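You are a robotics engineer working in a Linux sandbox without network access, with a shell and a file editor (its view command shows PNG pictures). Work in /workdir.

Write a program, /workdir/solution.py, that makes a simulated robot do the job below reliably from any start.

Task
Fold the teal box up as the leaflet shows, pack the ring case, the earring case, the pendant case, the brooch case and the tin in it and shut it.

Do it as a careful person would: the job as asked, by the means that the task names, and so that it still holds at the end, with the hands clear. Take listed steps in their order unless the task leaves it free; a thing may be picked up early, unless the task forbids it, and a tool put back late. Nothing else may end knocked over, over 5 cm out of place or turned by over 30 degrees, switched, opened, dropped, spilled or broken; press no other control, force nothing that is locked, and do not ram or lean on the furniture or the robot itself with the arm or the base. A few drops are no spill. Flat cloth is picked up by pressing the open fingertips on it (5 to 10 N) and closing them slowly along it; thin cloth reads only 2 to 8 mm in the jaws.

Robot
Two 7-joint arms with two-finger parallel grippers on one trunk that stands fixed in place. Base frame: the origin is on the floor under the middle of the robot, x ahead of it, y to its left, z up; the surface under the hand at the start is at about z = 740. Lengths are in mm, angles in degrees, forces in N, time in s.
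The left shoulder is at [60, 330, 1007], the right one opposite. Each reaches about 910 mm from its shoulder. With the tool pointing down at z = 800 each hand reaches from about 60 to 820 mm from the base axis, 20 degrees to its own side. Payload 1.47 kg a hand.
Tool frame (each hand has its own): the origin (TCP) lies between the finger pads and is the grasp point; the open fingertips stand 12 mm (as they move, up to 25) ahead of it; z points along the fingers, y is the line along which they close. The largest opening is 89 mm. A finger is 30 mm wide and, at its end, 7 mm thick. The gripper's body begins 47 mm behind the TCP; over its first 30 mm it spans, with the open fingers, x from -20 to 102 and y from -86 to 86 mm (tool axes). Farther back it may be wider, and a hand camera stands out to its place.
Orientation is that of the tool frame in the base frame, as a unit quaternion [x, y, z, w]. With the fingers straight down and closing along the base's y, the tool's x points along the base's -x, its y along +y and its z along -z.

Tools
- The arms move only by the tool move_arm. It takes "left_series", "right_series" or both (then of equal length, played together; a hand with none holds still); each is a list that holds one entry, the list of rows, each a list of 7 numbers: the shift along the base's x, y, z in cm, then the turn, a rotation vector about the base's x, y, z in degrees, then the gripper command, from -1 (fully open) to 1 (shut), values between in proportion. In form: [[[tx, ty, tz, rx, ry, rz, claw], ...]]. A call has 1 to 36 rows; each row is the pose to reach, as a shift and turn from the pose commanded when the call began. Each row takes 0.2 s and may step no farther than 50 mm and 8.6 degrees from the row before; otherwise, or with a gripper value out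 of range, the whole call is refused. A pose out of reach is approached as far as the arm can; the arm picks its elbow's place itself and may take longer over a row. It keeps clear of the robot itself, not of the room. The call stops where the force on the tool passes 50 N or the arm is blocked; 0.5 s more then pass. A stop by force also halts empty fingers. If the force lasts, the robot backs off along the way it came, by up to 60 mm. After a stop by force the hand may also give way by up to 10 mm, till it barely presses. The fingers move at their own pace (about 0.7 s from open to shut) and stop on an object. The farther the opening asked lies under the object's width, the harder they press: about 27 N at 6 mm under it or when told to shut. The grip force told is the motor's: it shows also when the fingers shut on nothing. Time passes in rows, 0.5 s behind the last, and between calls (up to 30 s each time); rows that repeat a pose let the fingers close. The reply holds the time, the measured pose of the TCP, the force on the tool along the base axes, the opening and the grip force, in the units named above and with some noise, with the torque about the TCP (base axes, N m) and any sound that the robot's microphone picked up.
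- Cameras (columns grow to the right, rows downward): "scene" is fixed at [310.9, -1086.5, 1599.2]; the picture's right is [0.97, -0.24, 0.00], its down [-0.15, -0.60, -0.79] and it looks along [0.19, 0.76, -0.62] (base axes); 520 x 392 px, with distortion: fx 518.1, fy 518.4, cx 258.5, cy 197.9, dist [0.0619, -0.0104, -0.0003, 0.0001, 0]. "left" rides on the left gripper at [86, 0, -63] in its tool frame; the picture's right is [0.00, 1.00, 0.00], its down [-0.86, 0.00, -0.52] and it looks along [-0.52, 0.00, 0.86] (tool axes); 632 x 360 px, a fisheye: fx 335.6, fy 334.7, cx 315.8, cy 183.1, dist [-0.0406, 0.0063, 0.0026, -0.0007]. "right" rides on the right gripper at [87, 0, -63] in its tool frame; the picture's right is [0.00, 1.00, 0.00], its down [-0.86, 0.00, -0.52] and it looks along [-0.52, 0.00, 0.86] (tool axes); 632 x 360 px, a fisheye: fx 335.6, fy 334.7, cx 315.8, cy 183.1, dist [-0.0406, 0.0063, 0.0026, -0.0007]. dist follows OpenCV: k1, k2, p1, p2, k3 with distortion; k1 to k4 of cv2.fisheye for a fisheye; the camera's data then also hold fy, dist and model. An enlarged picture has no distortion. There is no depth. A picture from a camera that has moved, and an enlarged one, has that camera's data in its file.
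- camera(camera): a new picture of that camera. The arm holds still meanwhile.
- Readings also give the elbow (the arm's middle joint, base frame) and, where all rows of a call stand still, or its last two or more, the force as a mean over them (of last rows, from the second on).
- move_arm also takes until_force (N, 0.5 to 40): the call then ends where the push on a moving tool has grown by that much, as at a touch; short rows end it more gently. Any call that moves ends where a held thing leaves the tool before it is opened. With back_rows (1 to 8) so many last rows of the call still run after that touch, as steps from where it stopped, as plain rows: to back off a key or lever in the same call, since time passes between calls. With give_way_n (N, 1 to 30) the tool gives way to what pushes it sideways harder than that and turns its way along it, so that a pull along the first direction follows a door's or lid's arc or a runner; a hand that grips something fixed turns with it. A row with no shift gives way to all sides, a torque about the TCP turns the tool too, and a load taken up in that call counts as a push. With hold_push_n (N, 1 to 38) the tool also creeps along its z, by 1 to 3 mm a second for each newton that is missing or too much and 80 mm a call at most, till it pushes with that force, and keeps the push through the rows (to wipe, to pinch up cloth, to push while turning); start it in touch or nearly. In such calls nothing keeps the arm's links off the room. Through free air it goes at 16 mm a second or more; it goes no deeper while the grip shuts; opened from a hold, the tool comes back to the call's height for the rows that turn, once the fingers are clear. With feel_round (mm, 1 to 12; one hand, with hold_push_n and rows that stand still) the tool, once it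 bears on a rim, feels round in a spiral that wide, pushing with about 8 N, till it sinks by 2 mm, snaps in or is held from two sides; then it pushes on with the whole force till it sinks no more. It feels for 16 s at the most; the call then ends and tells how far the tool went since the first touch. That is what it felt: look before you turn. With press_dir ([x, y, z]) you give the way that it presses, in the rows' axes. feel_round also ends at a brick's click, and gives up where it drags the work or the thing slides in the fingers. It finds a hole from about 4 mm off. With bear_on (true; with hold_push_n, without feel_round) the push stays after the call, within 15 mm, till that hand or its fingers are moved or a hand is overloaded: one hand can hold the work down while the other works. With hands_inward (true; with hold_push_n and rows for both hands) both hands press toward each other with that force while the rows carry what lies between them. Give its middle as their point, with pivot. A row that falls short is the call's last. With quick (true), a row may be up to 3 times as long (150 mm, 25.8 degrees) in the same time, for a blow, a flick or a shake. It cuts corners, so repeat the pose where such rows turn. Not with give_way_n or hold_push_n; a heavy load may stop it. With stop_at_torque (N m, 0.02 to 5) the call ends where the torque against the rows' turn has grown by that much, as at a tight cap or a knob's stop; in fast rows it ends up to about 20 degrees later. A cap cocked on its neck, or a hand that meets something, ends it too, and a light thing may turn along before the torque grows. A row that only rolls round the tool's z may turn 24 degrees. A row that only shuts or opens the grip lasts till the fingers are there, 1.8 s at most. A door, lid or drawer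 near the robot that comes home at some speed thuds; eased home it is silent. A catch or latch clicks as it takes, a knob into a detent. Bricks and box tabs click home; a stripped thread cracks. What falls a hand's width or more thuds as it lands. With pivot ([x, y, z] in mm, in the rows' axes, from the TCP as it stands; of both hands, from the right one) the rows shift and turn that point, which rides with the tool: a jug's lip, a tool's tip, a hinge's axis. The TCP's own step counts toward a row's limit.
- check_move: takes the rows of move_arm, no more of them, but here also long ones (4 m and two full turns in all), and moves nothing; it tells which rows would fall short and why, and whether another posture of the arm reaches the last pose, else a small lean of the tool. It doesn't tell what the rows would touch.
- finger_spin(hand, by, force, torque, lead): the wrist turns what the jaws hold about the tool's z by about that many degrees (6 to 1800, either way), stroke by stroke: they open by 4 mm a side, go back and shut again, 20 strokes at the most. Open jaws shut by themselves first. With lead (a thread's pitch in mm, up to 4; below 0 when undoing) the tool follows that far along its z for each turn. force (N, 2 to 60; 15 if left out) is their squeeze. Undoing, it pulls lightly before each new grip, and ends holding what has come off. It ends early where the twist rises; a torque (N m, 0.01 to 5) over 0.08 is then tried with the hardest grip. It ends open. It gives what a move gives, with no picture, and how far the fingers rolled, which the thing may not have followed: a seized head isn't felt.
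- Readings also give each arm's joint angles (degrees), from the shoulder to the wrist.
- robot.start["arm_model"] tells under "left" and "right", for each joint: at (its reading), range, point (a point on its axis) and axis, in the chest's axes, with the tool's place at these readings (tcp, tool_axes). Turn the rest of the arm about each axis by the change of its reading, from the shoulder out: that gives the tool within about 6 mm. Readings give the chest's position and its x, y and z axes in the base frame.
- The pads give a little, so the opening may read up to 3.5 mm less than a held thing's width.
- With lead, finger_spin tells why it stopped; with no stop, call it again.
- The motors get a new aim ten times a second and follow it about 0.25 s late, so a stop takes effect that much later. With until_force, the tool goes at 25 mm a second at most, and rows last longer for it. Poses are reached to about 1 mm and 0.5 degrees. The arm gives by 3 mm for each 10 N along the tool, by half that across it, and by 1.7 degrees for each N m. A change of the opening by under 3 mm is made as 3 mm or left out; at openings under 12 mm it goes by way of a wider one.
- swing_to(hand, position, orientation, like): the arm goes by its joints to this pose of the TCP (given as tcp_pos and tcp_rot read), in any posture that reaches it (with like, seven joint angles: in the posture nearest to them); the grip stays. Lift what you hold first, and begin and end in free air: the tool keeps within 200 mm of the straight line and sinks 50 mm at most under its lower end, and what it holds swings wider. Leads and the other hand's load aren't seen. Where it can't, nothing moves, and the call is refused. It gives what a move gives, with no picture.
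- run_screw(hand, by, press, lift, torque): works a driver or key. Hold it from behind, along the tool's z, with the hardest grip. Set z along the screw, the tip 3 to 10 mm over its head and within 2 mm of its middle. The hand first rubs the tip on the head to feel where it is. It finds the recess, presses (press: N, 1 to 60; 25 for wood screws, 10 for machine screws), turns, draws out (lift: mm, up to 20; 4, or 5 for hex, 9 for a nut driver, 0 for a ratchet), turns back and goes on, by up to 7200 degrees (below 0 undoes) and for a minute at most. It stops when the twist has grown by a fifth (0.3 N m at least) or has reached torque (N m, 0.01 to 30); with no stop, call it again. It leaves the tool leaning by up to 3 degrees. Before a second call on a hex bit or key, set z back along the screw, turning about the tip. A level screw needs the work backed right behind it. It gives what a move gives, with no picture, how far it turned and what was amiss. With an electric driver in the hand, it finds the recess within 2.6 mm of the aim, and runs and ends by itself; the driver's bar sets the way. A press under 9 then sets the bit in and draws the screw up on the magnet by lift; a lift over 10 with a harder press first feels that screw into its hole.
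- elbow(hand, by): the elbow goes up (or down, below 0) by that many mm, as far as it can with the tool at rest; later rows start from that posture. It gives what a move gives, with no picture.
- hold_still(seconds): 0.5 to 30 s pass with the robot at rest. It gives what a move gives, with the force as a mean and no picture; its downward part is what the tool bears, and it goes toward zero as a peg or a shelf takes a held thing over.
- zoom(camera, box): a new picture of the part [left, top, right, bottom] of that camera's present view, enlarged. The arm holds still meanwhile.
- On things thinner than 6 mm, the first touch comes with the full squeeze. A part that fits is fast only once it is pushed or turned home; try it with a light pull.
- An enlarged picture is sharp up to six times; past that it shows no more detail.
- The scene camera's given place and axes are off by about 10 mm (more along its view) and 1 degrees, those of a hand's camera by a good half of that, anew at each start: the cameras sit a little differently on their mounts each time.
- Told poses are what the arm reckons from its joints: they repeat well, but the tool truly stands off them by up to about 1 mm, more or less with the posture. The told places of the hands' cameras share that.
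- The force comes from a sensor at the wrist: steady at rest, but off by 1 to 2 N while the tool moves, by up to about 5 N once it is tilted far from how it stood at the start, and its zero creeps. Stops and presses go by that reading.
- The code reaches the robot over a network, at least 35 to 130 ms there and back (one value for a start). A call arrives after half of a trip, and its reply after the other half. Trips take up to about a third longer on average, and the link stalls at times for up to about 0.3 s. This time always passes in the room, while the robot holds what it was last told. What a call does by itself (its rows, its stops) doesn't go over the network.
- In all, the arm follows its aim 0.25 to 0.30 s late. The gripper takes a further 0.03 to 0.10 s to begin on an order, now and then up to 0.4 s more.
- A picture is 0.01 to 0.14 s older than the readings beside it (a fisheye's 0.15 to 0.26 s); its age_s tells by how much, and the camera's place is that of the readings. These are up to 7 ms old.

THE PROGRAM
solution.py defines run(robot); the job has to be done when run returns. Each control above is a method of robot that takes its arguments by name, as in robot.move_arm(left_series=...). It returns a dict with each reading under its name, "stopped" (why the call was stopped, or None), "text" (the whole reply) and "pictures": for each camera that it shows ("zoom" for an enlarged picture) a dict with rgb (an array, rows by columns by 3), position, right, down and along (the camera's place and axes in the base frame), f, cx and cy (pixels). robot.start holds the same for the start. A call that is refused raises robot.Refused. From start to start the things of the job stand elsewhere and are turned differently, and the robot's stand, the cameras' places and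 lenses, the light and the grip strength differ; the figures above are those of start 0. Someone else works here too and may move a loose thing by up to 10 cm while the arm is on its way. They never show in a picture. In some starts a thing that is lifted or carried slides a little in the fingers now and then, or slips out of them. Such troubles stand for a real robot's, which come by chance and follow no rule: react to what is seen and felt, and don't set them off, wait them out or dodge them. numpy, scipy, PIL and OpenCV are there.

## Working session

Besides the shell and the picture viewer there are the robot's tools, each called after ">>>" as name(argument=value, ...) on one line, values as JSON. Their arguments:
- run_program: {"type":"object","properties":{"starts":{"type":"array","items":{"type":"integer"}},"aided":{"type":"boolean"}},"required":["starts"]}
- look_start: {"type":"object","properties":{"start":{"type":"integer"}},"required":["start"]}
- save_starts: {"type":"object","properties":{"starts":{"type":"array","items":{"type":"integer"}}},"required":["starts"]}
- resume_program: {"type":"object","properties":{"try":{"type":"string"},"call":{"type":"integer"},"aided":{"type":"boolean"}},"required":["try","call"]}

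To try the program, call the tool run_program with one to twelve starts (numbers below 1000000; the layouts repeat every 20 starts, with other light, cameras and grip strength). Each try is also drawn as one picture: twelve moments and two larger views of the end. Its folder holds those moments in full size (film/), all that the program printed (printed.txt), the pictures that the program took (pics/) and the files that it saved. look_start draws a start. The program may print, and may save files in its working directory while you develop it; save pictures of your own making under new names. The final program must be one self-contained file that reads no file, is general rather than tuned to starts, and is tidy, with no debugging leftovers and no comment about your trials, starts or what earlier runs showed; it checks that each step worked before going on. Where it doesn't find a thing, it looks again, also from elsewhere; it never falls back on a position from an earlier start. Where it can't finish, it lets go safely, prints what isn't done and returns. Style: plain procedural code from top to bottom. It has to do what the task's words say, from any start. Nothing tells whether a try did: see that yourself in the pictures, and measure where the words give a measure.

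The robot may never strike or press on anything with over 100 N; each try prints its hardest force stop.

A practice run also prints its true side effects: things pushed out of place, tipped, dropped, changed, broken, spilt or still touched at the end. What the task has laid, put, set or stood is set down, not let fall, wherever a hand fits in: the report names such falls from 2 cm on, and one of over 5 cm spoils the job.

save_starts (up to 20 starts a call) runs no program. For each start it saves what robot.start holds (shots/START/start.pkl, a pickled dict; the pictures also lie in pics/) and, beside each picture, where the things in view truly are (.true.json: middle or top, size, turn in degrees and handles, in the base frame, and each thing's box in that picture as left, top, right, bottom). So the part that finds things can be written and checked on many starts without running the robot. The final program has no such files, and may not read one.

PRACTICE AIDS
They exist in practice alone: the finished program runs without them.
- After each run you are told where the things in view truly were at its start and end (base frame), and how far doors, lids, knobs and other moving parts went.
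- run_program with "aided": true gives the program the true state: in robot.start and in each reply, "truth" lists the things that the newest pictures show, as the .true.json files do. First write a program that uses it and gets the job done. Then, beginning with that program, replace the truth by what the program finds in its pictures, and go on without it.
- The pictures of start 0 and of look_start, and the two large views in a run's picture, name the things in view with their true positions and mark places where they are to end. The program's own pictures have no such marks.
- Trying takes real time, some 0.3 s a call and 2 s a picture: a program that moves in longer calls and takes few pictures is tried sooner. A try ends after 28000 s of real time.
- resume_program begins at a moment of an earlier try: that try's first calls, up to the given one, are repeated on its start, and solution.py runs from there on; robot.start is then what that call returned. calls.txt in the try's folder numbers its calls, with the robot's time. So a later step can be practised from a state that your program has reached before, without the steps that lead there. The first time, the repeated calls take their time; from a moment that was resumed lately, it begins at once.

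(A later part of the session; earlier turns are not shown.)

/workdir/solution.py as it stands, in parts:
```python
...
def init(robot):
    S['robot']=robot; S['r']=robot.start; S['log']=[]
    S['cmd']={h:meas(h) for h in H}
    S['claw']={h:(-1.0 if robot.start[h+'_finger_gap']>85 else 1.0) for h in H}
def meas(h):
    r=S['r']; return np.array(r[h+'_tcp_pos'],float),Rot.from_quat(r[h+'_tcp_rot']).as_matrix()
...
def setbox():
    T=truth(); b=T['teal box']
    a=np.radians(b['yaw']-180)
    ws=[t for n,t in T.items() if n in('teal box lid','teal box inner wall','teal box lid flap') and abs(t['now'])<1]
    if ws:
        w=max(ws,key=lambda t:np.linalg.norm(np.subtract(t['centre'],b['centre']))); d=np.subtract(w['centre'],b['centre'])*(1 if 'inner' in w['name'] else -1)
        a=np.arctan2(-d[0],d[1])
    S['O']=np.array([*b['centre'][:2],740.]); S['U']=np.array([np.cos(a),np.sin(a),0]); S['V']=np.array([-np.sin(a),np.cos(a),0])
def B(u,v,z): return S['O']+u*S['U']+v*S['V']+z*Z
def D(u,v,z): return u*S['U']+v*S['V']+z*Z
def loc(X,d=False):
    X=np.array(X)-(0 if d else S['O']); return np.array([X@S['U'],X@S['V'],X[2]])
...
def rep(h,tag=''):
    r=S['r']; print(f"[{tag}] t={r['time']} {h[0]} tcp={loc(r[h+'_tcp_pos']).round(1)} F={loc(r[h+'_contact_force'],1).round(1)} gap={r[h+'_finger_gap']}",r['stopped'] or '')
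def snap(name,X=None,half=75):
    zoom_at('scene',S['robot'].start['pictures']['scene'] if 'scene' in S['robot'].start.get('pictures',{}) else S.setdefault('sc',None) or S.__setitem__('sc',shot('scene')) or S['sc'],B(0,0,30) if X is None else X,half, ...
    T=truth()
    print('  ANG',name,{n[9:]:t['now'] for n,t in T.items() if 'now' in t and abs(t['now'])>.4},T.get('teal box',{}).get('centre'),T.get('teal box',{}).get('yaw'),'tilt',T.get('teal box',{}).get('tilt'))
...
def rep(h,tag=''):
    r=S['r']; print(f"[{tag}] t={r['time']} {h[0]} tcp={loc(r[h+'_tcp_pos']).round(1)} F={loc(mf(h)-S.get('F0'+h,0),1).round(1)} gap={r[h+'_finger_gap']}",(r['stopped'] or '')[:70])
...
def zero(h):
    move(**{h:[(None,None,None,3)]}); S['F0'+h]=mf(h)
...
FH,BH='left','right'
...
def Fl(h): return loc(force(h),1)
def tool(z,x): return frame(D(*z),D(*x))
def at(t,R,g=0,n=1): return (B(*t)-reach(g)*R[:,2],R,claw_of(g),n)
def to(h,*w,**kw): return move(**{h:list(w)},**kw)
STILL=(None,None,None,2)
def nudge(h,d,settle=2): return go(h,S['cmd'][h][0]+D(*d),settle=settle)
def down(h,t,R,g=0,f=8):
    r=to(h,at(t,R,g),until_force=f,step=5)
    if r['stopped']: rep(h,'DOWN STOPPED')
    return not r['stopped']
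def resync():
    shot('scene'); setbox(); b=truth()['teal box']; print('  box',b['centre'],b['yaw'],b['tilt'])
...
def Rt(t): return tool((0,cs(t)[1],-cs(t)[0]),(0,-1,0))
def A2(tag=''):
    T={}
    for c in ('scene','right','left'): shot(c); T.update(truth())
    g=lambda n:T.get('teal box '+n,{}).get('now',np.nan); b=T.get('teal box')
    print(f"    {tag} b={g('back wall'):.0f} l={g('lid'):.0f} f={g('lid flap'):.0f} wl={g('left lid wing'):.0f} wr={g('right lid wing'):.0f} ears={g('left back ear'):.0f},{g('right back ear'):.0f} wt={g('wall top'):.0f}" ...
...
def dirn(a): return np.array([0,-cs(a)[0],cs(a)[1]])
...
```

```bash
cd /workdir && cat dev/lib3.py dev/lib4.py dev/lib5.py dev/lib6.py
```

```text
def side(h,su,R,name,fmax=14):
    out=np.array([su,0,0.]); hinge=np.array([su*101.5,(35 if h==FH else -35),1.5])
    to(h,at(hinge+out*70+Z*100,R),at(hinge+out*70+Z*60,R))
    seat(h,hinge,out,58,R,14); lift(h,out,58,0,36,14); letgo(h,out,22)
    seat(h,hinge,out,58,R,7); a,f=lift(h,out,58,12,60,7)
    r=50
    def P(a):
        c,s=cs(a); return hinge+out*((58 if a<90 else r)*c+1.5*s+7)+Z*(58*s-8 if a<90 else r*s-1.5*c)
    to(h,*[at(P(a),R) for a in np.arange(68,140,7.5)],at(P(142),R),STILL)
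    for a in np.arange(146,175,4):
        c,s=cs(a); n=Fl(h)@(out*s-Z*c); print('  over',a-4,n.round(1),Fl(h).round(1),tr(name))
        if n>fmax: break
        to(h,at(P(a),R),STILL)
    to(h,*[at(P(b),R) for b in np.arange(a-10,85,-9)],at(P(90)+Z*3+out*15,R),at(P(90)+out*40+Z*8,R),at(P(90)+out*40+Z*50,R),step=15); allang('side rest')
def ear(h,su,sv,lean_,name):
    R=tool((np.tan(np.radians(lean_)),-sv*.3,-1),(0,sv,0))
    P=lambda u,v,z=14:at((su*u,sv*(78.3+v),z),R)
    to(h,P(146,62,100),P(146,62,70)); down(h,(su*146,sv*140.3,14),R); zero(h)
    for w in (((108,62),),((95,60),),((84,54),(74,45),(66,33),(62,15)),((66,-8),(72,-26))):
        to(h,*[P(*p) for p in w],STILL,step=10); print('  ear',w[-1],Fl(h).round(1),tr(name),tr(name.split()[0]+' side'))
    to(h,P(64,0),P(60,30),P(56,50),P(56,50,100),step=12); print('  rest',tr(name),tr(name.split()[0]+' side'))
PROF=np.array([[0,0],[-7,0],[-14,10],[-14,40.]])
def pad(phi,th,r):
    """(v,z) of the leading finger's pad corner when it bears on the inner wall"""
    wt=np.interp(th,[0,60,110,180],[0,13,20,90])
    T=np.array([81.5,1.5])+58.3*np.array(cs(phi))+6.7*np.array(cs(phi+wt))
    a=phi+th; e=np.array(cs(a)); n=np.array([e[1],-e[0]])
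    if a<90: return T+57*e+1.5*n+[14,-13]
    k=np.argmin(PROF@n); return T+r*e+n*(1.5-PROF[k]@n)-e*(np.array([-4,0])@e)
def frontup(h):
    R=tool((0,.05,-1),(1,0,0)); out=np.array([0,1.,0]); hinge=np.array([0,145,1.5])
    to(h,at((0,215,110),R),at(hinge+out*70+Z*60,R))
    seat(h,hinge,out,58.5,R,16); lift(h,out,58.5,0,40,16,5); letgo(h,out,22)
    seat(h,hinge,out,58.5,R,8); lift(h,out,58.5,12,60,8,5)
    R=tool((0,0,-1),(1,0,0))
    to(h,*[at((0,*pad(phi,60,47)),R) for phi in np.arange(8,86,7)],STILL); rep(h,'front up'); allang()
def a1(tag=''):
    shot('scene'); T=truth(); g=lambda n:T.get('teal box '+n,{}).get('now',np.nan)
    fw,wt,iw=g('front wall'),g('wall top'),g('inner wall')
    P=np.array([81.5,1.5])+58.3*np.array(cs(fw))+6.7*np.array(cs(fw+wt))+59.5*np.array(cs(fw+wt+iw))
    print('    ',tag,fw,wt,iw,'tab',P.round(1),g('left side'),g('right side'),T.get('teal box',{}).get('tilt'))
def Rt(t): return tool((0,cs(t)[1],-cs(t)[0]),(0,-1,0))
def A2(tag=''):
    T={}
    for c in ('scene','right','left'): shot(c); T.update(truth())
    g=lambda n:T.get('teal box '+n,{}).get('now',np.nan); b=T.get('teal box')
    print(f"    {tag} b={g('back wall'):.0f} l={g('lid'):.0f} f={g('lid flap'):.0f} wl={g('left lid wing'):.0f} wr={g('right lid wing'):.0f} ears={g('left back ear'):.0f},{g('right back ear'):.0f} wt={g('wall top'):.0f}",*((loc(b['centre']).round(0),b['yaw'],b['tilt']) if b else ()))
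def lidset(h):
    R=Rt(-4); out=np.array([0,-1.,0])
    hinge=np.array([0,-292.7,1.5]); to(h,at(hinge+out*70+Z*80,R))
    seat(h,hinge,out,58,R,5); p0=S['cmd'][h][0]
    W=[(p0+D(0,dv,z),None,None,2) for dv,z in ((1,20),(6,50),(17,85),(34,112),(48,128))]
    to(h,*W,STILL); rep(h,'set'); A2()
    to(h,*W[-2:0:-1],(p0+D(0,-15,35),None,None,3),STILL); A2('rest')
def raise_back(h):
    R=Rt(30); pol=lambda r,a:(0,-81.5-r*cs(a)[0]-13,r*cs(a)[1]-7)
    to(h,at((0,-375,35),R)); down(h,(0,-375,14),R); to(h,at((0,-335,14),R),STILL); rep(h,'under'); A2()
    for r,a,t in ((232,12,30),(228,25,35),(222,40,35),(210,55,35),(180,68,35),(130,78,35),(85,84,35),(76,88,35),(76,93,35),(76,97,35)):
        R=Rt(t); to(h,at(pol(r,a),R,0,4),STILL); rep(h,f'{r} {a}'); A2()
        if np.linalg.norm(Fl(h))>18: break
    to(h,at(pol(80,75),R,0,4),at(pol(130,65),R,0,4),at(pol(200,52),R,0,4),at(pol(290,45),R,0,4),STILL); A2('rest')
def fold(h,hinge,out,L,R,half,amax,N=14,name=''):
    to(h,at(hinge+out*(L+half+5)+Z*100,R),at(hinge+out*(L+half+5)+Z*60,R))
    seat(h,hinge,out,L+half-7,R,N); lift(h,out,L,0,38,N); letgo(h,out,22); A2('first')
    seat(h,hinge,out,L+half-7,R,7); lift(h,out,L,12,60,7)
    r=L-9
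    def P(a):
        c,s=cs(a); return hinge+out*((L if a<90 else r)*c+1.5*s+half)+Z*(L*s-9 if a<90 else r*s-1.5*c)
    to(h,*[at(P(a),R) for a in np.arange(68,amax-8,7.5)],at(P(amax-5),R),STILL)
    for a in np.arange(amax,amax+25,4):
        d=tip(h)-hinge-out*half; m=np.degrees(np.arctan2(d[2],d@out))%360-2; print(f'  over {m:.0f}',Fl(h).round(1)); A2()
        if m>amax-2 or np.linalg.norm(Fl(h))>25: break
        to(h,at(P(a),R),STILL)
    to(h,*[at(P(b),R) for b in np.arange(a-10,85,-9)],at(P(90)+Z*3+out*15,R),at(P(90)+out*30+Z*8,R),at(P(90)+out*30+Z*60,R),step=15); A2('rest')
def lid_up(h):
    R=Rt(30); pol=lambda r,a:(0,-81.5-r*cs(a)[0]-13,r*cs(a)[1]-7)
    to(h,at((0,-375,120),R),at((0,-375,35),R)); down(h,(0,-375,14),R)
    arc=lambda a:at((0,-139.6-175*cs(a)[0]-13,175*cs(a)[1]),R)
    r=to(h,at((0,-335,14),R),*[arc(a) for a in np.arange(15,101,12)],step=25,until_force=10); rep(h,'arc'); A2()
    r=to(h,at((0,-150,50),R),at((0,-175,30),Rt(-4)),step=20,until_force=10); rep(h,'lid up'); A2()
    assert not r['stopped']
def back_up(h):
    R=Rt(-4); out=np.array([0,-1.,0]); hinge=np.array([0,-81.5,1.5]); L=60
    seat(h,hinge,out,L+8,R,11); A2('seat'); lift(h,out,L,4,40,11); A2('first'); letgo(h,out,22); A2('rest')
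    seat(h,hinge,out,L+8,R,7); lift(h,out,L,14,60,8); A2('second')
    P=lambda a:hinge+out*(L*cs(a)[0]+1.5+15)+Z*(L*cs(a)[1]-12)
    for a in (68,76,84,90,95,100,105):
        to(h,at(P(a),R,0,2),STILL); rep(h,a); A2()
        if np.linalg.norm(Fl(h))>16: break
    to(h,*[at(P(b),R) for b in np.arange(a-8,30,-8)],at(P(35)+out*30,R),STILL); A2('rest')
def Rw(t): return tool((0,cs(t)[1],-cs(t)[0]),(1,0,0))
def Rf(su,l=.3): return tool((0,-l,-1),(su,0,0))
def dirn(a): return np.array([0,-cs(a)[0],cs(a)[1]])
HB=np.array([0,-81.5,1.5])
def lip(h,u):
    out=np.array([0,-1.,0]); hinge=np.array([u,-292.7,1.5]); R=Rw(-4)
    to(h,at(hinge+out*62+Z*100,R),at(hinge+out*62+Z*60,R))
    seat(h,hinge,out,50,R,14); edge=tip(h)[1]+7; lift(h,out,50,0,40,14); letgo(h,out,22); A2('lip')
    R=Rw(45); g=30; n=dirn(135)
    low=lambda dv,z,g:at(np.array([u,edge+dv,z])+n*g/2,R,g)
    to(h,(meas(h)[0]+Z*30,None,None),low(-10,45,g)); to(h,low(-10,25,g),STILL); to(h,low(-10,7,g),until_force=6,step=5)
    to(h,low(24,7,g),STILL,step=10); rep(h,'under'); A2()
    to(h,*[low(24,11,k) for k in (24,18,12,6)],low(24,13,0),(None,None,None,4)); rep(h,'pinched')
    for i in range(2): nudge(h,Fl(h)*[.6,.6,.33]+[0,0,.5]); rep(h,'null')
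    A2()
    return edge
def pull_up(h,edge):
    p0,R0=S['cmd'][h]; J0=np.array([tip(h)[0],edge+50,1.5]); off=R0.T@(p0-B(*J0)); hb=J0+[0,211.2,0]; dr=0; path=[]
    for b in (0,6,14,24,36,50,64,76,84,90,96):
        R=Rw(45-min(b,84)*.5); F=Fl(h)
        if path: dr+=np.clip(.5*(5+F@dirn(path[-1][0])),-2,2)
        w=(B(*(hb+(211.2+dr)*dirn(b)))+R@off,R,None); path.append((b,w)); to(h,w,STILL,step=20)
        F=Fl(h); print(f'  b={b} dr={dr:.1f} T={-F@dirn(b):.1f} Q={-F@dirn(b+90):.1f} gap',S['r'][h+'_finger_gap']); A2()
    to(h,*[w for b,w in path[-2::-1]],STILL,step=20); rep(h,'laid back'); A2()

def ear_home(h,su):
    R=tool((su*.1,.2,-1),(0,-1,0)); P=lambda u,v,z=10:at((su*u,-(78.3+v),z),R)
    to(h,P(60,42,100),P(60,42,70)); down(h,(su*60,-120.3,10),R); zero(h)
    to(h,*[P(*p) for p in ((60,15),(64,-8),(72,-26),(77,-32))],STILL,step=10)
    for u in (80,83,86,89,92):
        to(h,P(u,-33),STILL); print('  ear',u,tip(h).round(1),Fl(h).round(1)); A2()
        if -su*Fl(h)[0]>6: break
    to(h,P(70,-26),P(60,-8),P(55,20),P(55,20,100),step=12); A2('rest')
def fold(h,hinge,out,L,R,half,first=True,N=14):
    to(h,at(hinge+out*(L+half+5)+Z*100,R),at(hinge+out*(L+half+5)+Z*60,R))
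    if first: seat(h,hinge,out,L+half-7,R,N); lift(h,out,L,0,38,N); letgo(h,out,22)
    seat(h,hinge,out,L+half-7,R,5); lift(h,out,L,16,60,5,2.5)
    r=L-9
    def P(a):
        c,s=cs(a); return hinge+out*((L if a<90 else r)*c+1.5*s+half)+Z*(L*s-9 if a<90 else r*s-1.5*c)
    to(h,*[at(P(a),R) for a in np.arange(68,166,7.5)],at(P(168),R),STILL)
    for a in np.arange(172,190,3):
        to(h,at(P(a),R),STILL); print(f'  over {a}',tip(h).round(1),Fl(h).round(1))
        if Fl(h)[2]>7: break
    A2()
    to(h,*[at(P(b),R) for b in np.arange(a-10,95,-9)],at(P(95)+Z*3+out*15,R),at(P(90)+out*30+Z*8,R),at(P(90)+out*30+Z*60,R),step=15); A2('rest')
def corner_raise(h):
    R=Rt(-4); out=np.array([0,-1.,0]); hinge=np.array([0,-81.5,1.5]); L=212.7
    to(h,at(hinge+out*(L+25)+Z*100,R)); seat(h,hinge,out,L+10,R,4); A2('seat')
    c=loc(S['cmd'][h][0]+25*R[:,2]); path=[]; dr=0
    for b in (6,15,30,45,60,75,88,94):
        F=Fl(h)
        if path: dr+=np.clip(.5*(F@dirn(path[-1][0])-4),-2,2)
        w=at(c-L*dirn(0)+(L+dr)*dirn(b)+dirn(b+90)*b/90*5,R); path.append((b,w)); to(h,w,STILL,step=20)
        F=Fl(h); print(f'  b={b} dr={dr:.1f} N={F@dirn(b):.1f} Q={-F@dirn(b+90):.1f}'); A2()
    to(h,*[w for b,w in path[-2:2:-1]],step=20); to(h,(meas(h)[0]+D(*dirn(45))*40,None,None,3),STILL); A2('rest')
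def shut(h):
    P=lambda c,r,a,t:at(c+r*dirn(a)-15*loc(-Rt(t)[:,0],1),Rt(t))
    HL=np.array([0,-81.5,59.6])
    to(h,P(HB,250,25,35)); to(h,P(HB,187,22,35),until_force=6)
    to(h,*[P(HB,187,a,35) for a in (35,50,65,80)],P(HL,128,88,35),STILL,step=20,until_force=8); rep(h,'up'); A2()
    for a,t in ((100,35),(112,30),(125,25)):
        to(h,P(HL,128,a,t),STILL,step=15); rep(h,a); A2()
    p,R=meas(FH); to(FH,(p+D(0,30,0),None,None),(p+D(0,120,100),None,None))
    for a,t in ((135,20),(145,15),(153,10),(160,6),(166,3),(171,0),(175,0),(178,0),(180,0),(182,0),(184,0)):
        to(h,P(HL,128,a,t),STILL,step=15); rep(h,a); A2()
        if np.linalg.norm(Fl(h))>25: break
    snap('c',B(0,0,30),60)
    nudge(h,(0,0,15)); A2('15 up'); nudge(h,(0,0,60)); A2('up')
```

```bash
cd /workdir && for e in 12 13 15 16 22 23; do echo "## e$e"; cat dev/e$e.py; done; cat dev/L dev/m.py; ls runs; cat dev/rect.py
```

```text
## e12
def run(robot):
    init(robot); setbox()
    RF=tool((0,-.3,-1),(0,1,0)); RB=tool((0,.3,-1),(0,-1,0))
    VF=tool((0,0,-1),(0,1,0)); VB=tool((0,0,-1),(0,-1,0))
    swing(FH,B(0,150,200),RF,0); swing(BH,B(0,-60,200),RB,0)
    move(left=(None,None,1,4),right=(None,None,1,4))
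    lean(BH,-20,-55,RB,lat=(-7,0)); resync()
    side(FH,1,tool((.1,0,-1),(0,1,0)),'left side')
    to(FH,at((100,150,110),RF)); unlean(BH); to(BH,at((-100,-100,110),VB))
    lean(FH,20,55,RF,lat=(7,0)); resync()
    side(BH,-1,tool((-.05,0,-1),(0,-1,0)),'right side'); resync()
    ear(BH,-1,-1,0,'right back ear')
    ear(BH,1,-1,5,'left back ear')
    to(BH,at((0,-150,110),RB)); unlean(FH); to(FH,at((0,150,110),RF))
    lean(BH,0,-40,RB,lat=(0,-8)); resync()
    ear(FH,1,1,0,'left front ear')
    ear(FH,-1,1,0,'right front ear')
    frontup(FH); h=FH; R=tool((0,0,-1),(1,0,0))
    for i,(phi,th,r) in enumerate([(90,62,47),(90,75,46),(90,90,45),(90,105,43),(90,120,41),(90,135,39),(90,150,38),(90,165,38),(90,180,38)]):
        v,z=pad(phi,th,r); g=0 if th<70 else 85-v-(4 if th==180 else 0)
        to(h,at((0,v+g/2,z),R,g,3),STILL); rep(h,f'{phi} {th}'); allang()
        if np.linalg.norm(Fl(h))>30: break
## e13
def run(robot):
    init(robot); setbox(); resync(); h=FH; R=tool((0,0,-1),(1,0,0))
    for i,(phi,th,r,b) in enumerate([(90,62,47,0),(90,75,46,98),(90,90,45,98),(90,105,44,98),(90,118,43,96),(90,130,42,88),(90,142,41,85),(90,154,40,84),(90,166,40,83),(90,180,40,82),(90,180,40,80)]):
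        v,z=pad(phi,th,r); g=0 if th<70 else b-v
        if i==10: v+=4; g=0
        to(h,at((0,v+g/2,z),R,g,3),STILL); rep(h,f'{phi} {th} {v:.0f} {z:.0f} {g:.0f}'); allang()
        if np.linalg.norm(Fl(h))>30: break
    to(h,(None,None,claw_of(30),4)); to(h,(S['cmd'][h][0]+Z*90,None,None)); allang('end')
## e15
def run(robot):
    init(robot); setbox(); resync(); h=BH
    nudge(h,(0,0,3)); zero(h)
    for i in range(16):
        F=Fl(h); nudge(h,(.6*F[0],.6*F[1],-2.0)); rep(h,f'{i}'); a1()
        if i==6: to(FH,(None,None,claw_of(13),4)); rep(FH); a1('loose')
        if Fl(h)[2]>44: break
    to(FH,(None,None,claw_of(8),4)); rep(FH); a1('tight'); rep(h)
    nudge(h,(0,0,20)); a1('up'); to(FH,(None,None,claw_of(30),4)); a1('open');  nudge(h,(0,0,40)); to(FH,(S['cmd'][FH][0]+Z*90,None,None)); a1('end')
## e16
def run(robot):
    init(robot); setbox(); resync(); h=FH
    free(BH); to(BH,at((-70,-120,150),tool((0,.3,-1),(0,-1,0))))
    R=tool((0,0,-1),(0,1,0))
    to(h,(None,None,1,4),at((0,77,110),R),at((0,77,80),R),STILL); zero(h); down(h,(0,77,66),R,f=5)
    for i in range(16):
        F=Fl(h); nudge(h,(.6*F[0],.6*F[1],-2.0)); rep(h,f'{i}'); a1()
        if Fl(h)[2]>44: break
    print(S['r']['text'])
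    nudge(h,(0,0,30)); a1('up'); nudge(h,(0,60,100)); a1('end'); snap('a',B(0,60,30),50); shot('left','l')
## e22
def run(robot):
    init(robot); setbox(); resync(); h=BH
    free(FH,150); swing(FH,B(0,30,200),Rf(-1,.1),0); swing(BH,B(0,-200,160),Rt(10),0)
    lean(FH,0,40,Rf(-1,.1),N=28); resync()
    ear_home(BH,1); ear_home(BH,-1)
    unlean(FH,110); to(BH,at((0,-300,130),Rt(0))); swing(BH,B(40,-340,160),Rw(-4),0)
    lean(FH,0,-200,Rf(-1),lat=(0,7)); resync(); A2()
    edge=lip(h,30); print('edge',edge); snap('a',B(0,-300,30),50)
    unlean(FH,110); lean(FH,-40,0,Rf(-1,.15),lat=(0,0),N=28)
    pull_up(h,edge)
    unlean(FH,110); A2('F up'); lean(FH,-55,-215,Rf(-1),lat=(-7,0)); A2('F on lid')
    p,R=meas(h); to(h,(p+D(*dirn(135))*4,R,claw_of(12),4),(p+D(*dirn(45))*40+D(*dirn(135))*4,R,None),(p+D(0,-40,110),Rw(0),1)); A2('released')
## e23
def run(robot):
    init(robot); setbox(); resync(); h=BH
    swing(BH,B(100,-280,160),Rt(0),0)
    fold(h,np.array([97,-232,1.5]),np.array([1.,0,0]),50,tool((.07,0,-1),(0,-1,0)),7)
    free(FH); to(BH,at((60,-300,130),Rt(0)),at((-130,-300,130),Rt(0)))
    swing(FH,B(55,-120,200),Rf(1),0)
    lean(FH,55,-215,Rf(1),lat=(7,0)); resync()
    fold(h,np.array([-97,-232,1.5]),np.array([-1.,0,0]),50,tool((-.07,0,-1),(0,-1,0)),7)
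    unlean(FH); to(BH,at((0,-360,130),Rt(0)))
    lean(FH,0,-160,Rf(1),lat=(0,3)); resync()
    fold(h,np.array([0,-292.7,1.5]),np.array([0,-1.,0]),50,Rt(-4),15,first=False)
    unlean(FH,110); lean(FH,40,5,Rf(1,.15),N=28); resync()
    corner_raise(h); unlean(FH,130); snap('a',B(0,-80,60),75)
    R=tool((0,-.5,-1),(1,0,0)); to(FH,at((0,110,130),R),at((0,110,45),R)); zero(FH); resync()
    to(FH,at((0,92,45),R),STILL); rep(FH,'brace')
    shut(h); snap('d',B(0,0,30),60); shot('right','r')
#!/bin/bash
cat $(ls -d /workdir/runs/${1}* | tail -1)/log.txt | cut -c1-${2:-230}
import sys,glob,cv2,numpy as np,os
run=sorted(glob.glob('/workdir/runs/*'))[-1] if sys.argv[1]=='.' else glob.glob(f'/workdir/runs/{sys.argv[1]}*')[0]
cols=int(sys.argv[2]); sc=float(sys.argv[3])
fs=[]
for a in sys.argv[4:]: fs+=sorted(glob.glob(f'{run}/{a}.png'),key=os.path.getmtime if not a.startswith(('pics','film')) else None)
ims=[]
for f in fs:
    im=cv2.imread(f); im=cv2.resize(im,None,fx=sc,fy=sc,interpolation=cv2.INTER_AREA); im=(255*(im/255.)**.75).astype(np.uint8)
    cv2.putText(im,os.path.basename(f)[:-4],(3,14),0,.5,(0,0,255),1); ims.append(im)
h=max(i.shape[0] for i in ims);w=max(i.shape[1] for i in ims)
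ims=[np.pad(i,((0,h-i.shape[0]),(0,w-i.shape[1]),(0,0))) for i in ims]
while len(ims)%cols: ims.append(ims[0]*0)
cv2.imwrite('/workdir/v/m.png',np.vstack([np.hstack(ims[i:i+cols]) for i in range(0,len(ims),cols)])); print(run,len(fs))
002_start7
004_start0
005_start0
006_start0
007_start0
008_start0
009_start0
010_start0
011_start0
012_start0
013_start0
014_start0
015_start0
016_start0
017_start0
018_start0
019_start0
020_start0
021_start0
022_start0
023_start0
024_start0
025_start0
026_start0
027_start0
028_start0
029_start0
030_start0
031_start0
032_start0
import sys,pickle,cv2,numpy as np
exec(open('/workdir/dev/lib0.py').read())
def ortho(p,O,U,V,ur,vr,res):
    u=np.arange(ur[0],ur[1],res);v=np.arange(vr[1],vr[0],-res);uu,vv=np.meshgrid(u,v)
    X=np.array(O)+uu.reshape(-1,1)*np.array(U)+vv.reshape(-1,1)*np.array(V)
    q=project(p,X).reshape(*uu.shape,2).astype(np.float32)
    return cv2.remap(np.ascontiguousarray(p['rgb'][:,:,::-1]),q[...,0],q[...,1],cv2.INTER_CUBIC)
def grid(im,ur,vr,res,st=10,lab=20):
    im=im.copy();o=im.copy()
    for u in range(int(np.ceil(ur[0]/st))*st,int(ur[1]),st):
        x=int((u-ur[0])/res);cv2.line(o,(x,0),(x,9999),(0,255,255) if u%lab==0 else (0,160,160),1)
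    for v in range(int(np.ceil(vr[0]/st))*st,int(vr[1]),st):
        y=int((vr[1]-v)/res);cv2.line(o,(0,y),(9999,y),(0,255,255) if v%lab==0 else (0,160,160),1)
    im=cv2.addWeighted(im,.8,o,.2,0)
    for u in range(int(np.ceil(ur[0]/lab))*lab,int(ur[1]),lab): cv2.putText(im,str(u),(int((u-ur[0])/res)-8,10),0,.35,(0,0,255),1)
    for v in range(int(np.ceil(vr[0]/lab))*lab,int(vr[1]),lab): cv2.putText(im,str(v),(0,int((vr[1]-v)/res)+4),0,.35,(0,0,255),1)
    return im
def gam(im,g=.55): return (255*(im/255.)**g).astype(np.uint8)
```

View /workdir/v/leaf.png

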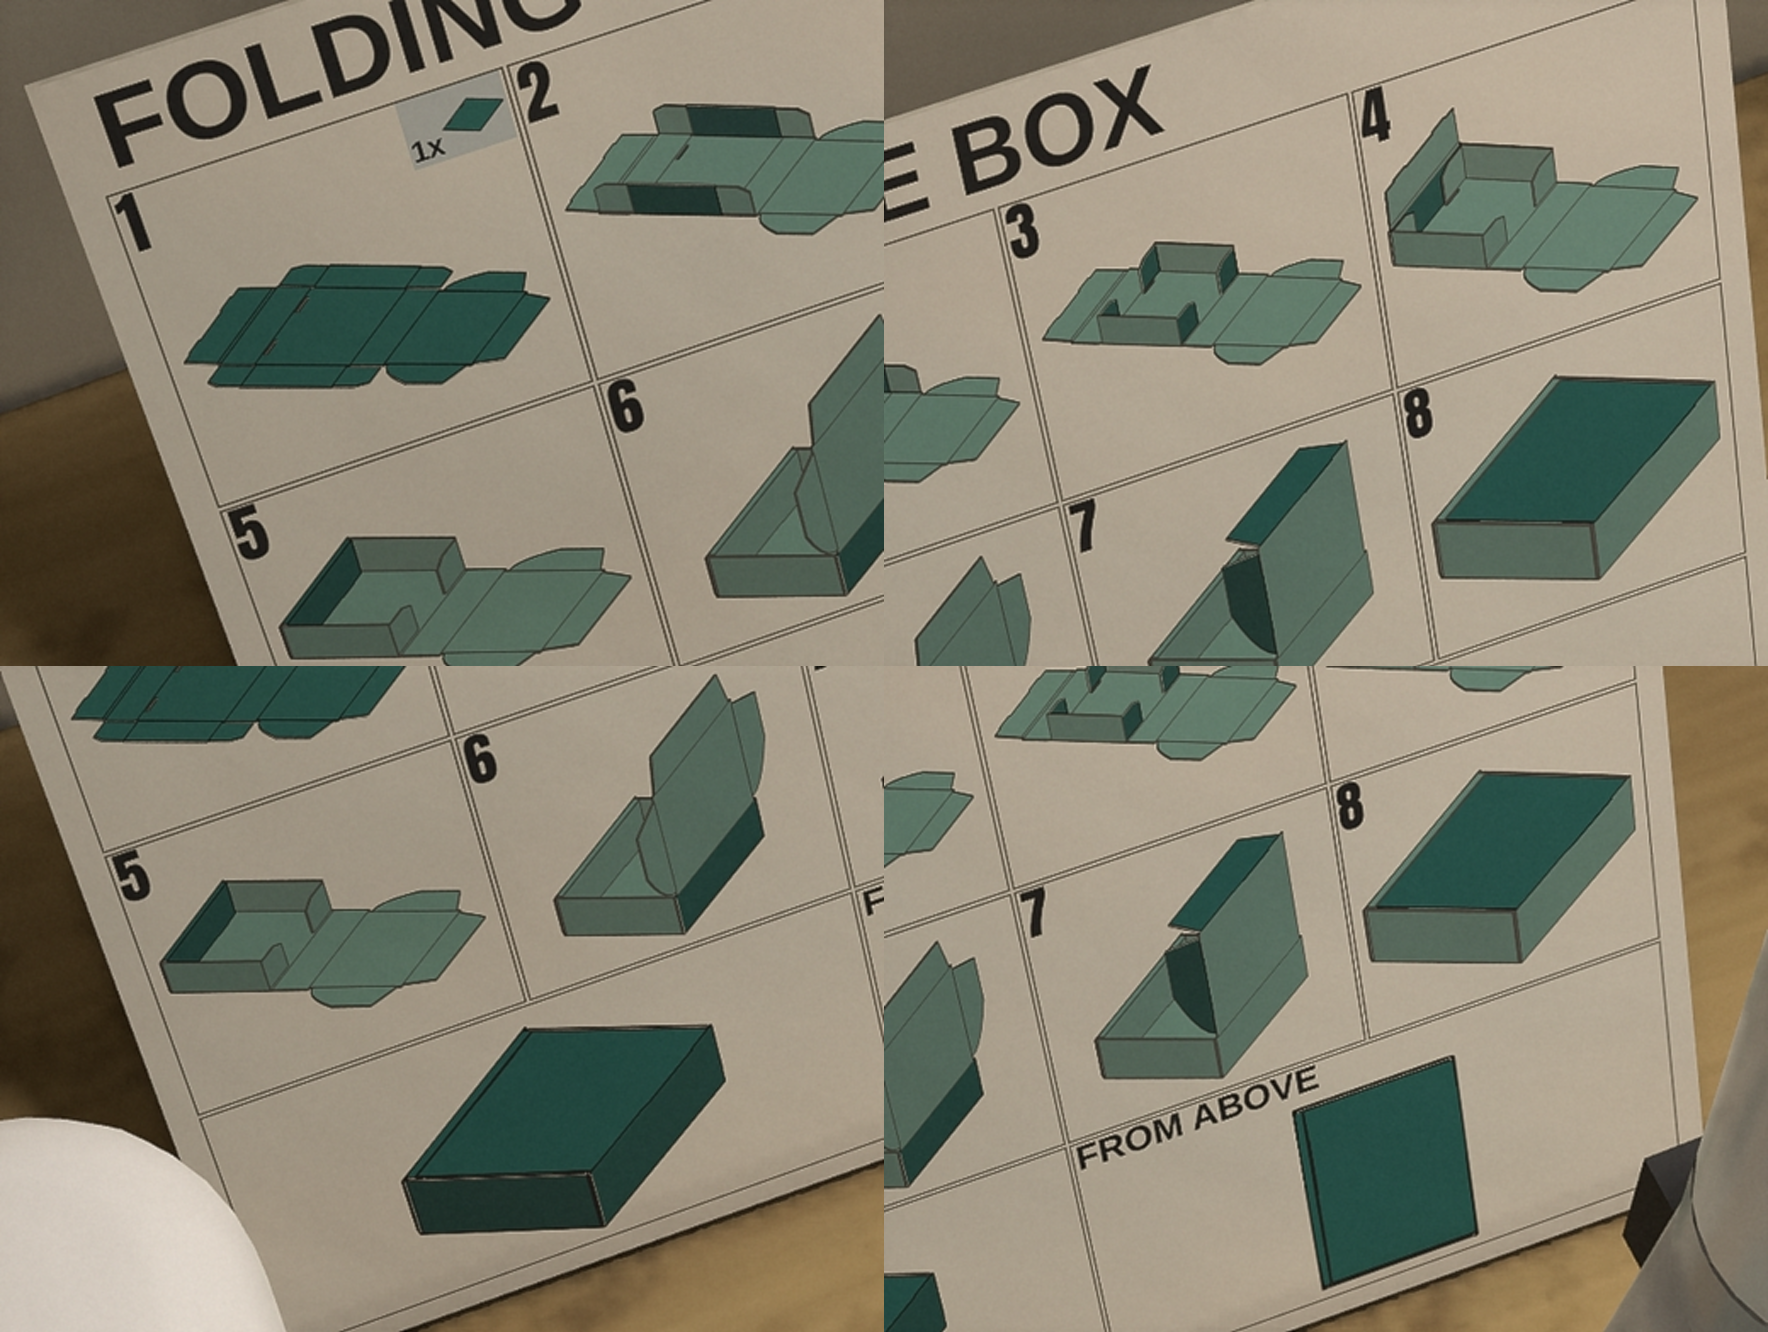

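```bash
cd /workdir && dev/L 032 | tail -50; tail -40 runs/032_start0/calls.txt | cut -c1-150
```

```text
  b=30 dr=-0.8 N=0.5 Q=0.1
     b=30 l=2 f=99 wl=94 wr=94 ears=99,99 wt=93 [0. 0. 1.] -178.0 0
  b=45 dr=-2.5 N=0.3 Q=0.2
     b=44 l=4 f=99 wl=94 wr=94 ears=99,nan wt=93 [0. 0. 1.] -178.0 0
  b=60 dr=-4.4 N=0.2 Q=0.4
     b=59 l=6 f=99 wl=94 wr=94 ears=99,nan wt=93 [0. 0. 1.] -178.0 0
  b=75 dr=-6.3 N=-0.1 Q=0.4
     b=72 l=7 f=99 wl=nan wr=94 ears=99,99 wt=93 [0. 0. 1.] -178.0 0
  b=88 dr=-8.3 N=-0.0 Q=0.4
     b=85 l=8 f=99 wl=94 wr=94 ears=99,99 wt=93 [0. 0. 1.] -178.0 0
  b=94 dr=-10.3 N=1.7 Q=6.1
     b=90 l=8 f=97 wl=94 wr=94 ears=99,nan wt=93 [0. 0. 1.] -178.0 0
    rest b=32 l=nan f=98 wl=nan wr=nan ears=99,99 wt=93 [0. 0. 1.] -178.0 0
  ANG a {'lid flap': 98.5, 'wall top': 92.6, 'left side': 89.7, 'inner wall': 86.7, 'front wall': 89.5, 'left back ear': 99.0, 'left lid wing': 94.3, 'right lid wing': 94.5} [515.0, 35.0, 741.0] -177.0 tilt 0
  box [515.0, 35.0, 741.0] -177.0 0
[brace] t=814.9 l tcp=[ -2.3 103.9  66. ] F=[ 0.1 -0.2 -0.3] gap=0.0 
[up] t=829.6 r tcp=[   1.2 -112.3  199.2] F=[-0.5 -0.3  0.4] gap=0.0 
     b=84 l=6 f=98 wl=94 wr=94 ears=nan,nan wt=93 [0. 1. 2.] -177.0 0
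[100] t=831.3 r tcp=[  0.9 -85.4 197.5] F=[-0.4 -0.4  0.7] gap=0.0 
     b=nan l=9 f=98 wl=94 wr=94 ears=nan,nan wt=93 [0. 1. 2.] -177.0 0
[112] t=833.0 r tcp=[  0.6 -59.4 192.6] F=[-0.1 -0.9  1. ] gap=0.0 
     b=nan l=20 f=98 wl=94 wr=94 ears=nan,nan wt=93 [0. 1. 2.] -177.0 0
[125] t=834.7 r tcp=[  1.2 -32.1 180.9] F=[-0.6 -0.8  0.8] gap=0.0 
     b=nan l=34 f=98 wl=94 wr=94 ears=nan,nan wt=93 [0. 1. 2.] -177.0 0
[135] t=838.0 r tcp=[  1.4 -13.8 168.8] F=[-0.2 -0.5  1.4] gap=0.0 
     b=91 l=34 f=98 wl=94 wr=94 ears=99,99 wt=93 [ 0. 28.  1.] -177.0 0
[145] t=839.7 r tcp=[  1.    2.3 153.5] F=[-0.4 -0.2  1.4] gap=0.0 
     b=91 l=44 f=98 wl=94 wr=94 ears=99,99 wt=93 [-1. 30.  1.] -177.0 0
[153] t=841.4 r tcp=[  0.8  13.4 140. ] F=[-0.4 -0.2  1.3] gap=0.0 
     b=91 l=54 f=98 wl=94 wr=94 ears=99,99 wt=93 [-1. 32.  1.] -177.0 0
[160] t=843.0 r tcp=[  1.1  21.4 126.8] F=[-0.2 -0.4  1.1] gap=0.0 
     b=91 l=63 f=98 wl=94 wr=94 ears=99,nan wt=93 [-1. 34.  1.] -177.0 0
[166] t=844.5 r tcp=[  1.1  26.  114.8] F=[0.1 0.  1.3] gap=0.0 
     b=91 l=70 f=98 wl=94 wr=94 ears=99,nan wt=93 [-1. 35.  1.] -177.0 0
[171] t=846.0 r tcp=[  1.1  30.  104.8] F=[-0.3 -0.1  0.9] gap=0.0 
     b=91 l=77 f=99 wl=94 wr=94 ears=99,nan wt=93 [-2. 36.  1.] -177.0 0
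[175] t=847.5 r tcp=[ 0.5 31.4 95.9] F=[0.6 0.2 1. ] gap=0.0 
     b=91 l=82 f=99 wl=94 wr=94 ears=99,nan wt=93 [-2. 36.  1.] -177.0 0
[178] t=848.9 r tcp=[ 0.3 31.4 88.6] F=[-0.2  0.5  1. ] gap=0.0 
     b=91 l=87 f=99 wl=94 wr=94 ears=99,nan wt=93 [-2. 36.  1.] -177.0 0
[180] t=850.4 r tcp=[ 0.6 31.9 84.7] F=[-0.2  0.3  1.2] gap=0.0 
     b=91 l=90 f=99 wl=94 wr=94 ears=99,nan wt=93 [-2. 36.  1.] -177.0 0
[182] t=851.9 r tcp=[ 0.8 32.  82.3] F=[-1.5 -0.9  4.3] gap=0.0 
     b=91 l=92 f=99 wl=94 wr=94 ears=99,nan wt=93 [-2. 36.  1.] -177.0 0
[184] t=853.4 r tcp=[ 0.9 32.  81.9] F=[-3.1 -1.4  9.1] gap=0.0 
     b=91 l=92 f=99 wl=94 wr=94 ears=99,nan wt=93 [-1. 37.  1.] -177.0 0
  ANG c {'lid': 92.1, 'wall top': 92.6, 'back wall': 90.7, 'inner wall': 86.7, 'front wall': 89.5, 'left lid wing': 94.3, 'right lid wing': 94.5, 'left back ear': 99.0, 'left side': 90.0, 'right back ear': 99.1} [512.0, 72.0, 741.
    15 up b=89 l=88 f=99 wl=94 wr=94 ears=99,99 wt=93 [-2. 36.  1.] -177.0 0
    up b=84 l=62 f=99 wl=94 wr=94 ears=nan,91 wt=93 [-1. 37.  1.] -177.0 0
  ANG d {'lid': 62.1, 'lid flap': 99.1, 'left lid wing': 94.3, 'right lid wing': 94.5, 'wall top': 92.6, 'back wall': 83.9, 'inner wall': 86.7, 'front wall': 89.5, 'left side': 90.0} [512.0, 72.0, 741.0] -177.0 tilt 0
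809 843.3 s camera
810 844.5 s move_arm
811 844.6 s camera
812 844.7 s camera
813 844.8 s camera
814 846.0 s move_arm
815 846.1 s camera
816 846.1 s camera
817 846.2 s camera
818 847.5 s move_arm
819 847.5 s camera
820 847.6 s camera
821 847.7 s camera
822 848.9 s move_arm
823 849.0 s camera
824 849.1 s camera
825 849.2 s camera
826 850.4 s move_arm
827 850.5 s camera
828 850.6 s camera
829 850.6 s camera
830 851.9 s move_arm
831 852.0 s camera
832 852.0 s camera
833 852.1 s camera
834 853.4 s move_arm
835 853.4 s camera
836 853.5 s camera
837 853.6 s camera
838 853.7 s zoom
839 854.9 s move_arm
840 855.0 s camera
841 855.1 s camera
842 855.2 s camera
843 856.6 s move_arm
844 856.7 s camera
845 856.8 s camera
846 856.9 s camera
847 857.0 s zoom
848 857.0 s camera
```

```bash
cd /workdir && cat > dev/e24.py <<'EOF'
def run(robot):
    init(robot); setbox(); resync(); h=BH
    P=lambda c,r,a,t:at(c+r*dirn(a)-15*loc(-Rt(t)[:,0],1),Rt(t))
    HL=np.array([0,-81.5,59.6])
    to(FH,(meas(FH)[0]+D(0,60,30),None,None))
    to(h,at((0,-10,170),Rt(0)))
    for a,t in ((145,10),(160,6),(171,0),(178,0)):
        to(h,P(HL,150,a,t),STILL,step=15); rep(h,a); A2()
    zero(h)
    for i in range(14):
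        F=Fl(h); nudge(h,(.6*F[0],.6*F[1],-2.0)); rep(h,f'{i}'); A2()
        if Fl(h)[2]>38: break
    snap('c',B(0,0,30),60)
    nudge(h,(0,0,25)); A2('25 up'); nudge(h,(0,0,60)); A2('up'); snap('d',B(0,0,30),60)
EOF
cat dev/lib[0-6].py dev/e24.py > solution.py
```

```text
(no output)
```

>>> resume_program(try="032_start0", call=848, aided=true)

```text
start 0: the program ran to its end; ended at 892 s after 87 calls; force stops 0; side effects: none; picture: runs/033_start0/film.png
truly, at the start (base frame, mm): teal box middle [536.0, 15.0, 741.0], turned 177.0 degrees; ring case middle [496.0, 320.0, 756.0], turned 15.0 degrees; teal box inside top [536.0, 14.0, 743.0], turned 177.0 degrees; earring case middle [749.0, 296.0, 753.0], turned 25.0 degrees; pendant case middle [498.0, 411.0, 753.0], turned 91.0 degrees; brooch case middle [573.0, -449.0, 754.0], turned -118.0 degrees; tin middle [664.0, -342.0, 752.0], turned 113.0 degrees; teal box inner wall middle [544.0, 190.0, 741.0], turned to -0.0 degrees (shut 90.0, open 0.0); teal box wall top middle [542.0, 158.0, 741.0], turned to -0.0 degrees (shut 90.0, open 0.0); teal box right front ear middle [410.0, 129.0, 741.0], turned to -0.0 degrees (shut 90.0, open 0.0); teal box front wall middle [541.0, 126.0, 741.0], turned to -0.0 degrees (shut 90.0, open 0.0); teal box right lid wing middle [407.0, -199.0, 741.0], turned to 0.0 degrees (shut 90.0, open 0.0); teal box right back ear middle [401.0, -86.0, 741.0], turned to 0.0 degrees (shut 90.0, open 0.0); teal box lid middle [526.0, -201.0, 741.0], turned to 0.0 degrees (shut 90.0, open 0.0); teal box back wall middle [531.0, -95.0, 741.0], turned to -0.0 degrees (shut 90.0, open 0.0); teal box left front ear middle [671.0, 117.0, 741.0], turned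 to -0.0 degrees (shut 90.0, open 0.0)
truly, at the end (base frame, mm): teal box middle [508.0, 256.0, 741.0], turned -177.0 degrees; ring case middle [496.0, 362.0, 756.0], turned 3.0 degrees; teal box inside top [508.0, 254.0, 743.0], turned -177.0 degrees; earring case middle [749.0, 296.0, 753.0], turned 25.0 degrees; pendant case middle [498.0, 420.0, 753.0], turned 93.0 degrees; brooch case middle [573.0, -449.0, 754.0], turned -118.0 degrees; tin middle [664.0, -342.0, 752.0], turned 113.0 degrees; teal box lid middle [512.0, 163.0, 860.0], turned to 55.8 degrees (shut 90.0, open 0.0); teal box lid flap middle [510.0, 209.0, 921.0], turned to 99.0 degrees (shut 90.0, open 0.0); teal box right lid wing middle [416.0, 181.0, 857.0], turned to 94.4 degrees (shut 90.0, open 0.0); teal box left lid wing middle [606.0, 190.0, 857.0], turned to 94.2 degrees (shut 90.0, open 0.0); teal box back wall middle [512.0, 157.0, 765.0], turned to 52.7 degrees (shut 90.0, open 0.0); teal box wall top middle [504.0, 334.0, 799.0], turned to 92.6 degrees (shut 90.0, open 0.0); teal box right back ear middle [439.0, 176.0, 771.0], turned to 92.4 degrees (shut 90.0, open 0.0); teal box left back ear middle [583.0, 182.0, 771.0], turned to 92.5 degrees (shut 90.0, open 0.0); teal box inner wall middle [504.0, 330.0, 771.0], turned to 86.7 degrees (shut 90.0, open 0.0)
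truly, parts that move: teal box inner wall turns from 90 (shut) to 0 (open) degrees: -0 at the start, -0 to 86.7 on the way, 86.7 at the end; teal box wall top turns from 90 (shut) to 0 (open) degrees: -0 at the start, -0 to 92.7 on the way, 92.6 at the end; teal box right front ear turns from 90 (shut) to 0 (open) degrees: -0 at the start, -0 to 89.6 on the way, 89.6 at the end; teal box front wall turns from 90 (shut) to 0 (open) degrees: -0 at the start, -0 to -0 on the way, -0 at the end; teal box right lid wing turns from 90 (shut) to 0 (open) degrees: 0 at the start, 0 to 172 on the way, 94.4 at the end; teal box right back ear turns from 90 (shut) to 0 (open) degrees: 0 at the start, 0 to 99.2 on the way, 92.4 at the end; teal box lid turns from 90 (shut) to 0 (open) degrees: 0 at the start, -0.7 to 92.1 on the way, 55.8 at the end; teal box back wall turns from 90 (shut) to 0 (open) degrees: -0 at the start, -0 to 90.7 on the way, 52.7 at the end
```

```bash
cd /workdir && dev/L 033 | head -60; python3 dev/m.py . 2 1 c d
```

```text
  box [512.0, 72.0, 741.0] -177.0 0
[145] t=860.8 r tcp=[ -0.3  21.9 166.9] F=[0.3 0.  0.7] gap=0.0 
     b=77 l=54 f=99 wl=94 wr=94 ears=92,91 wt=93 [ 1. 61.  2.] -179.0 0
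[160] t=862.7 r tcp=[ -0.6  41.4 133.4] F=[ 0.2 -0.2  0.6] gap=0.0 
     b=67 l=55 f=99 wl=94 wr=94 ears=92,92 wt=93 [  5. 130.   1.] -179.0 0
[171] t=864.4 r tcp=[ -0.   51.1 106.5] F=[ 0.3 -0.4  0.9] gap=0.0 
     b=66 l=55 f=99 wl=94 wr=94 ears=92,92 wt=93 [  4. 157.   2.] -178.0 0
[178] t=866.1 r tcp=[-0.2 53.3 88.9] F=[ 0.4 -0.6  1.1] gap=0.0 
     b=64 l=57 f=99 wl=94 wr=94 ears=92,92 wt=93 [  5. 171.   1.] -178.0 0
[0] t=868.8 r tcp=[ 0.2 52.9 87.3] F=[ 0.1 -0.5  1.4] gap=0.0 
     b=63 l=57 f=99 wl=94 wr=94 ears=92,92 wt=93 [  5. 172.   1.] -178.0 0
[1] t=870.3 r tcp=[-0.  52.8 85.1] F=[-0.  -0.7  1.7] gap=0.0 
     b=62 l=57 f=99 wl=94 wr=94 ears=92,92 wt=93 [  5. 174.   1.] -178.0 0
[2] t=871.8 r tcp=[-0.1 52.4 83.3] F=[-0.1 -0.8  1.7] gap=0.0 
     b=62 l=57 f=99 wl=94 wr=94 ears=92,92 wt=93 [  5. 175.   1.] -178.0 0
[3] t=873.2 r tcp=[-0.1 52.2 81.2] F=[ 0.  -0.7  1.6] gap=0.0 
     b=61 l=57 f=99 wl=94 wr=94 ears=92,92 wt=93 [  5. 176.   1.] -178.0 0
[4] t=874.7 r tcp=[-0.6 51.1 78.4] F=[-0.1 -0.3  0.6] gap=0.0 
     b=58 l=57 f=99 wl=94 wr=94 ears=92,92 wt=93 [  5. 178.   2.] -178.0 0
[5] t=876.2 r tcp=[-0.5 51.  77. ] F=[ 0.1 -0.4  0.8] gap=0.0 
     b=57 l=57 f=99 wl=94 wr=94 ears=92,92 wt=93 [  5. 180.   1.] -178.0 0
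[6] t=877.7 r tcp=[-0.6 51.1 74.6] F=[-0.1  0.  -0. ] gap=0.0 
     b=56 l=56 f=99 wl=94 wr=94 ears=92,92 wt=93 [  5. 181.   2.] -178.0 0
[7] t=879.1 r tcp=[-0.1 51.  73. ] F=[ 0.1  0.2 -0. ] gap=0.0 
     b=56 l=56 f=99 wl=94 wr=94 ears=92,92 wt=93 [  5. 181.   2.] -178.0 0
[8] t=880.6 r tcp=[-0.  50.7 72. ] F=[-0.1 -0.7  1.9] gap=0.0 
     b=55 l=56 f=99 wl=94 wr=94 ears=92,92 wt=93 [  6. 182.   1.] -177.0 0
[9] t=882.1 r tcp=[-0.  50.8 68.7] F=[ 0.1  0.2 -0.1] gap=0.0 
     b=53 l=58 f=99 wl=94 wr=94 ears=92,92 wt=93 [  6. 184.   2.] -177.0 0
[10] t=883.6 r tcp=[ 0.2 51.  66.6] F=[ 0.2  0.2 -0.1] gap=0.0 
     b=54 l=58 f=99 wl=94 wr=94 ears=92,92 wt=93 [  6. 184.   2.] -177.0 0
[11] t=885.1 r tcp=[-0.  50.8 64.9] F=[ 0.   0.2 -0. ] gap=0.0 
     b=54 l=58 f=99 wl=94 wr=94 ears=92,92 wt=93 [  6. 184.   2.] -177.0 0
[12] t=886.6 r tcp=[ 0.1 50.9 62.8] F=[-0.   0.3  0. ] gap=0.0 
     b=54 l=58 f=99 wl=94 wr=94 ears=92,92 wt=93 [  6. 184.   2.] -177.0 0
[13] t=888.0 r tcp=[-0.  50.9 60.8] F=[-0.1  0.2  0.1] gap=0.0 
     b=54 l=58 f=99 wl=94 wr=94 ears=92,92 wt=93 [  6. 184.   2.] -177.0 0
  ANG c {'back wall': 54.1, 'lid': 58.3, 'right back ear': 92.4, 'left back ear': 92.5, 'lid flap': 99.0, 'right lid wing': 94.4, 'left lid wing': 94.2, 'wall top': 92.6, 'inner wall': 86.7} [508.0, 256.0, 742.0] -177.0 tilt 0
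    25 up b=53 l=56 f=99 wl=94 wr=94 ears=92,92 wt=93 [  6. 184.   1.] -177.0 0
    up b=53 l=56 f=99 wl=94 wr=94 ears=92,92 wt=93 [  6. 184.   1.] -177.0 0
  ANG d {'lid': 55.8, 'lid flap': 99.0, 'right lid wing': 94.4, 'left lid wing': 94.2, 'back wall': 52.7, 'wall top': 92.6, 'right back ear': 92.4, 'left back ear': 92.5, 'inner wall': 86.7} [508.0, 256.0, 741.0] -177.0 tilt 0
/workdir/runs/033_start0 2
```

View /workdir/v/m.png

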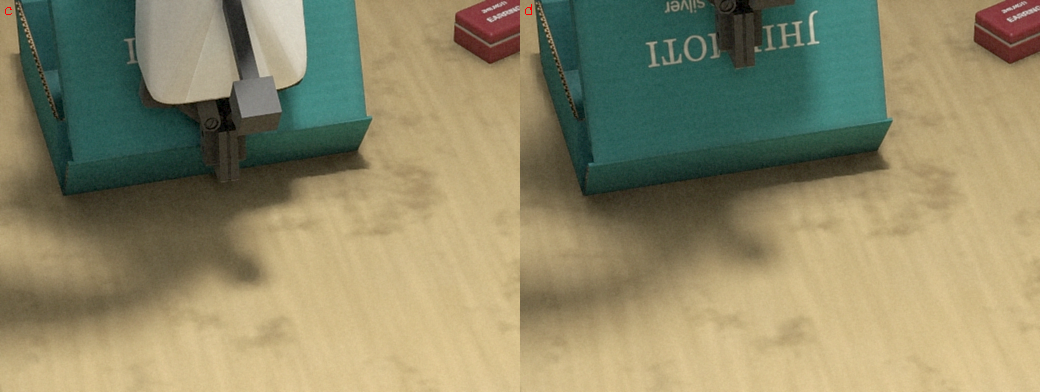

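```bash
cd /workdir && cat > dev/e24.py <<'EOF'
def run(robot):
    init(robot); setbox(); resync(); h=FH
    R=tool((0,-.6,-1),(1,0,0))
    to(h,at((50,90,130),R),at((50,66,80),R),STILL); zero(h); down(h,(50,66,66),R,f=4); rep(h)
    nudge(h,(0,0,-3)); rep(h)
    to(BH,(meas(BH)[0]+D(0,-100,100),None,None),STILL); A2('B off')
    for i in range(14):
        F=Fl(h); nudge(h,(.6*F[0],.6*F[1],-2.0)); rep(h,f'{i}'); A2()
        if Fl(h)[2]>38: break
    snap('c',B(0,0,30),60)
    nudge(h,(0,0,25)); A2('25 up'); nudge(h,(0,40,60)); A2('up'); snap('d',B(0,0,30),60)
EOF
cat dev/lib[0-6].py dev/e24.py > solution.py
```

```text
(no output)
```

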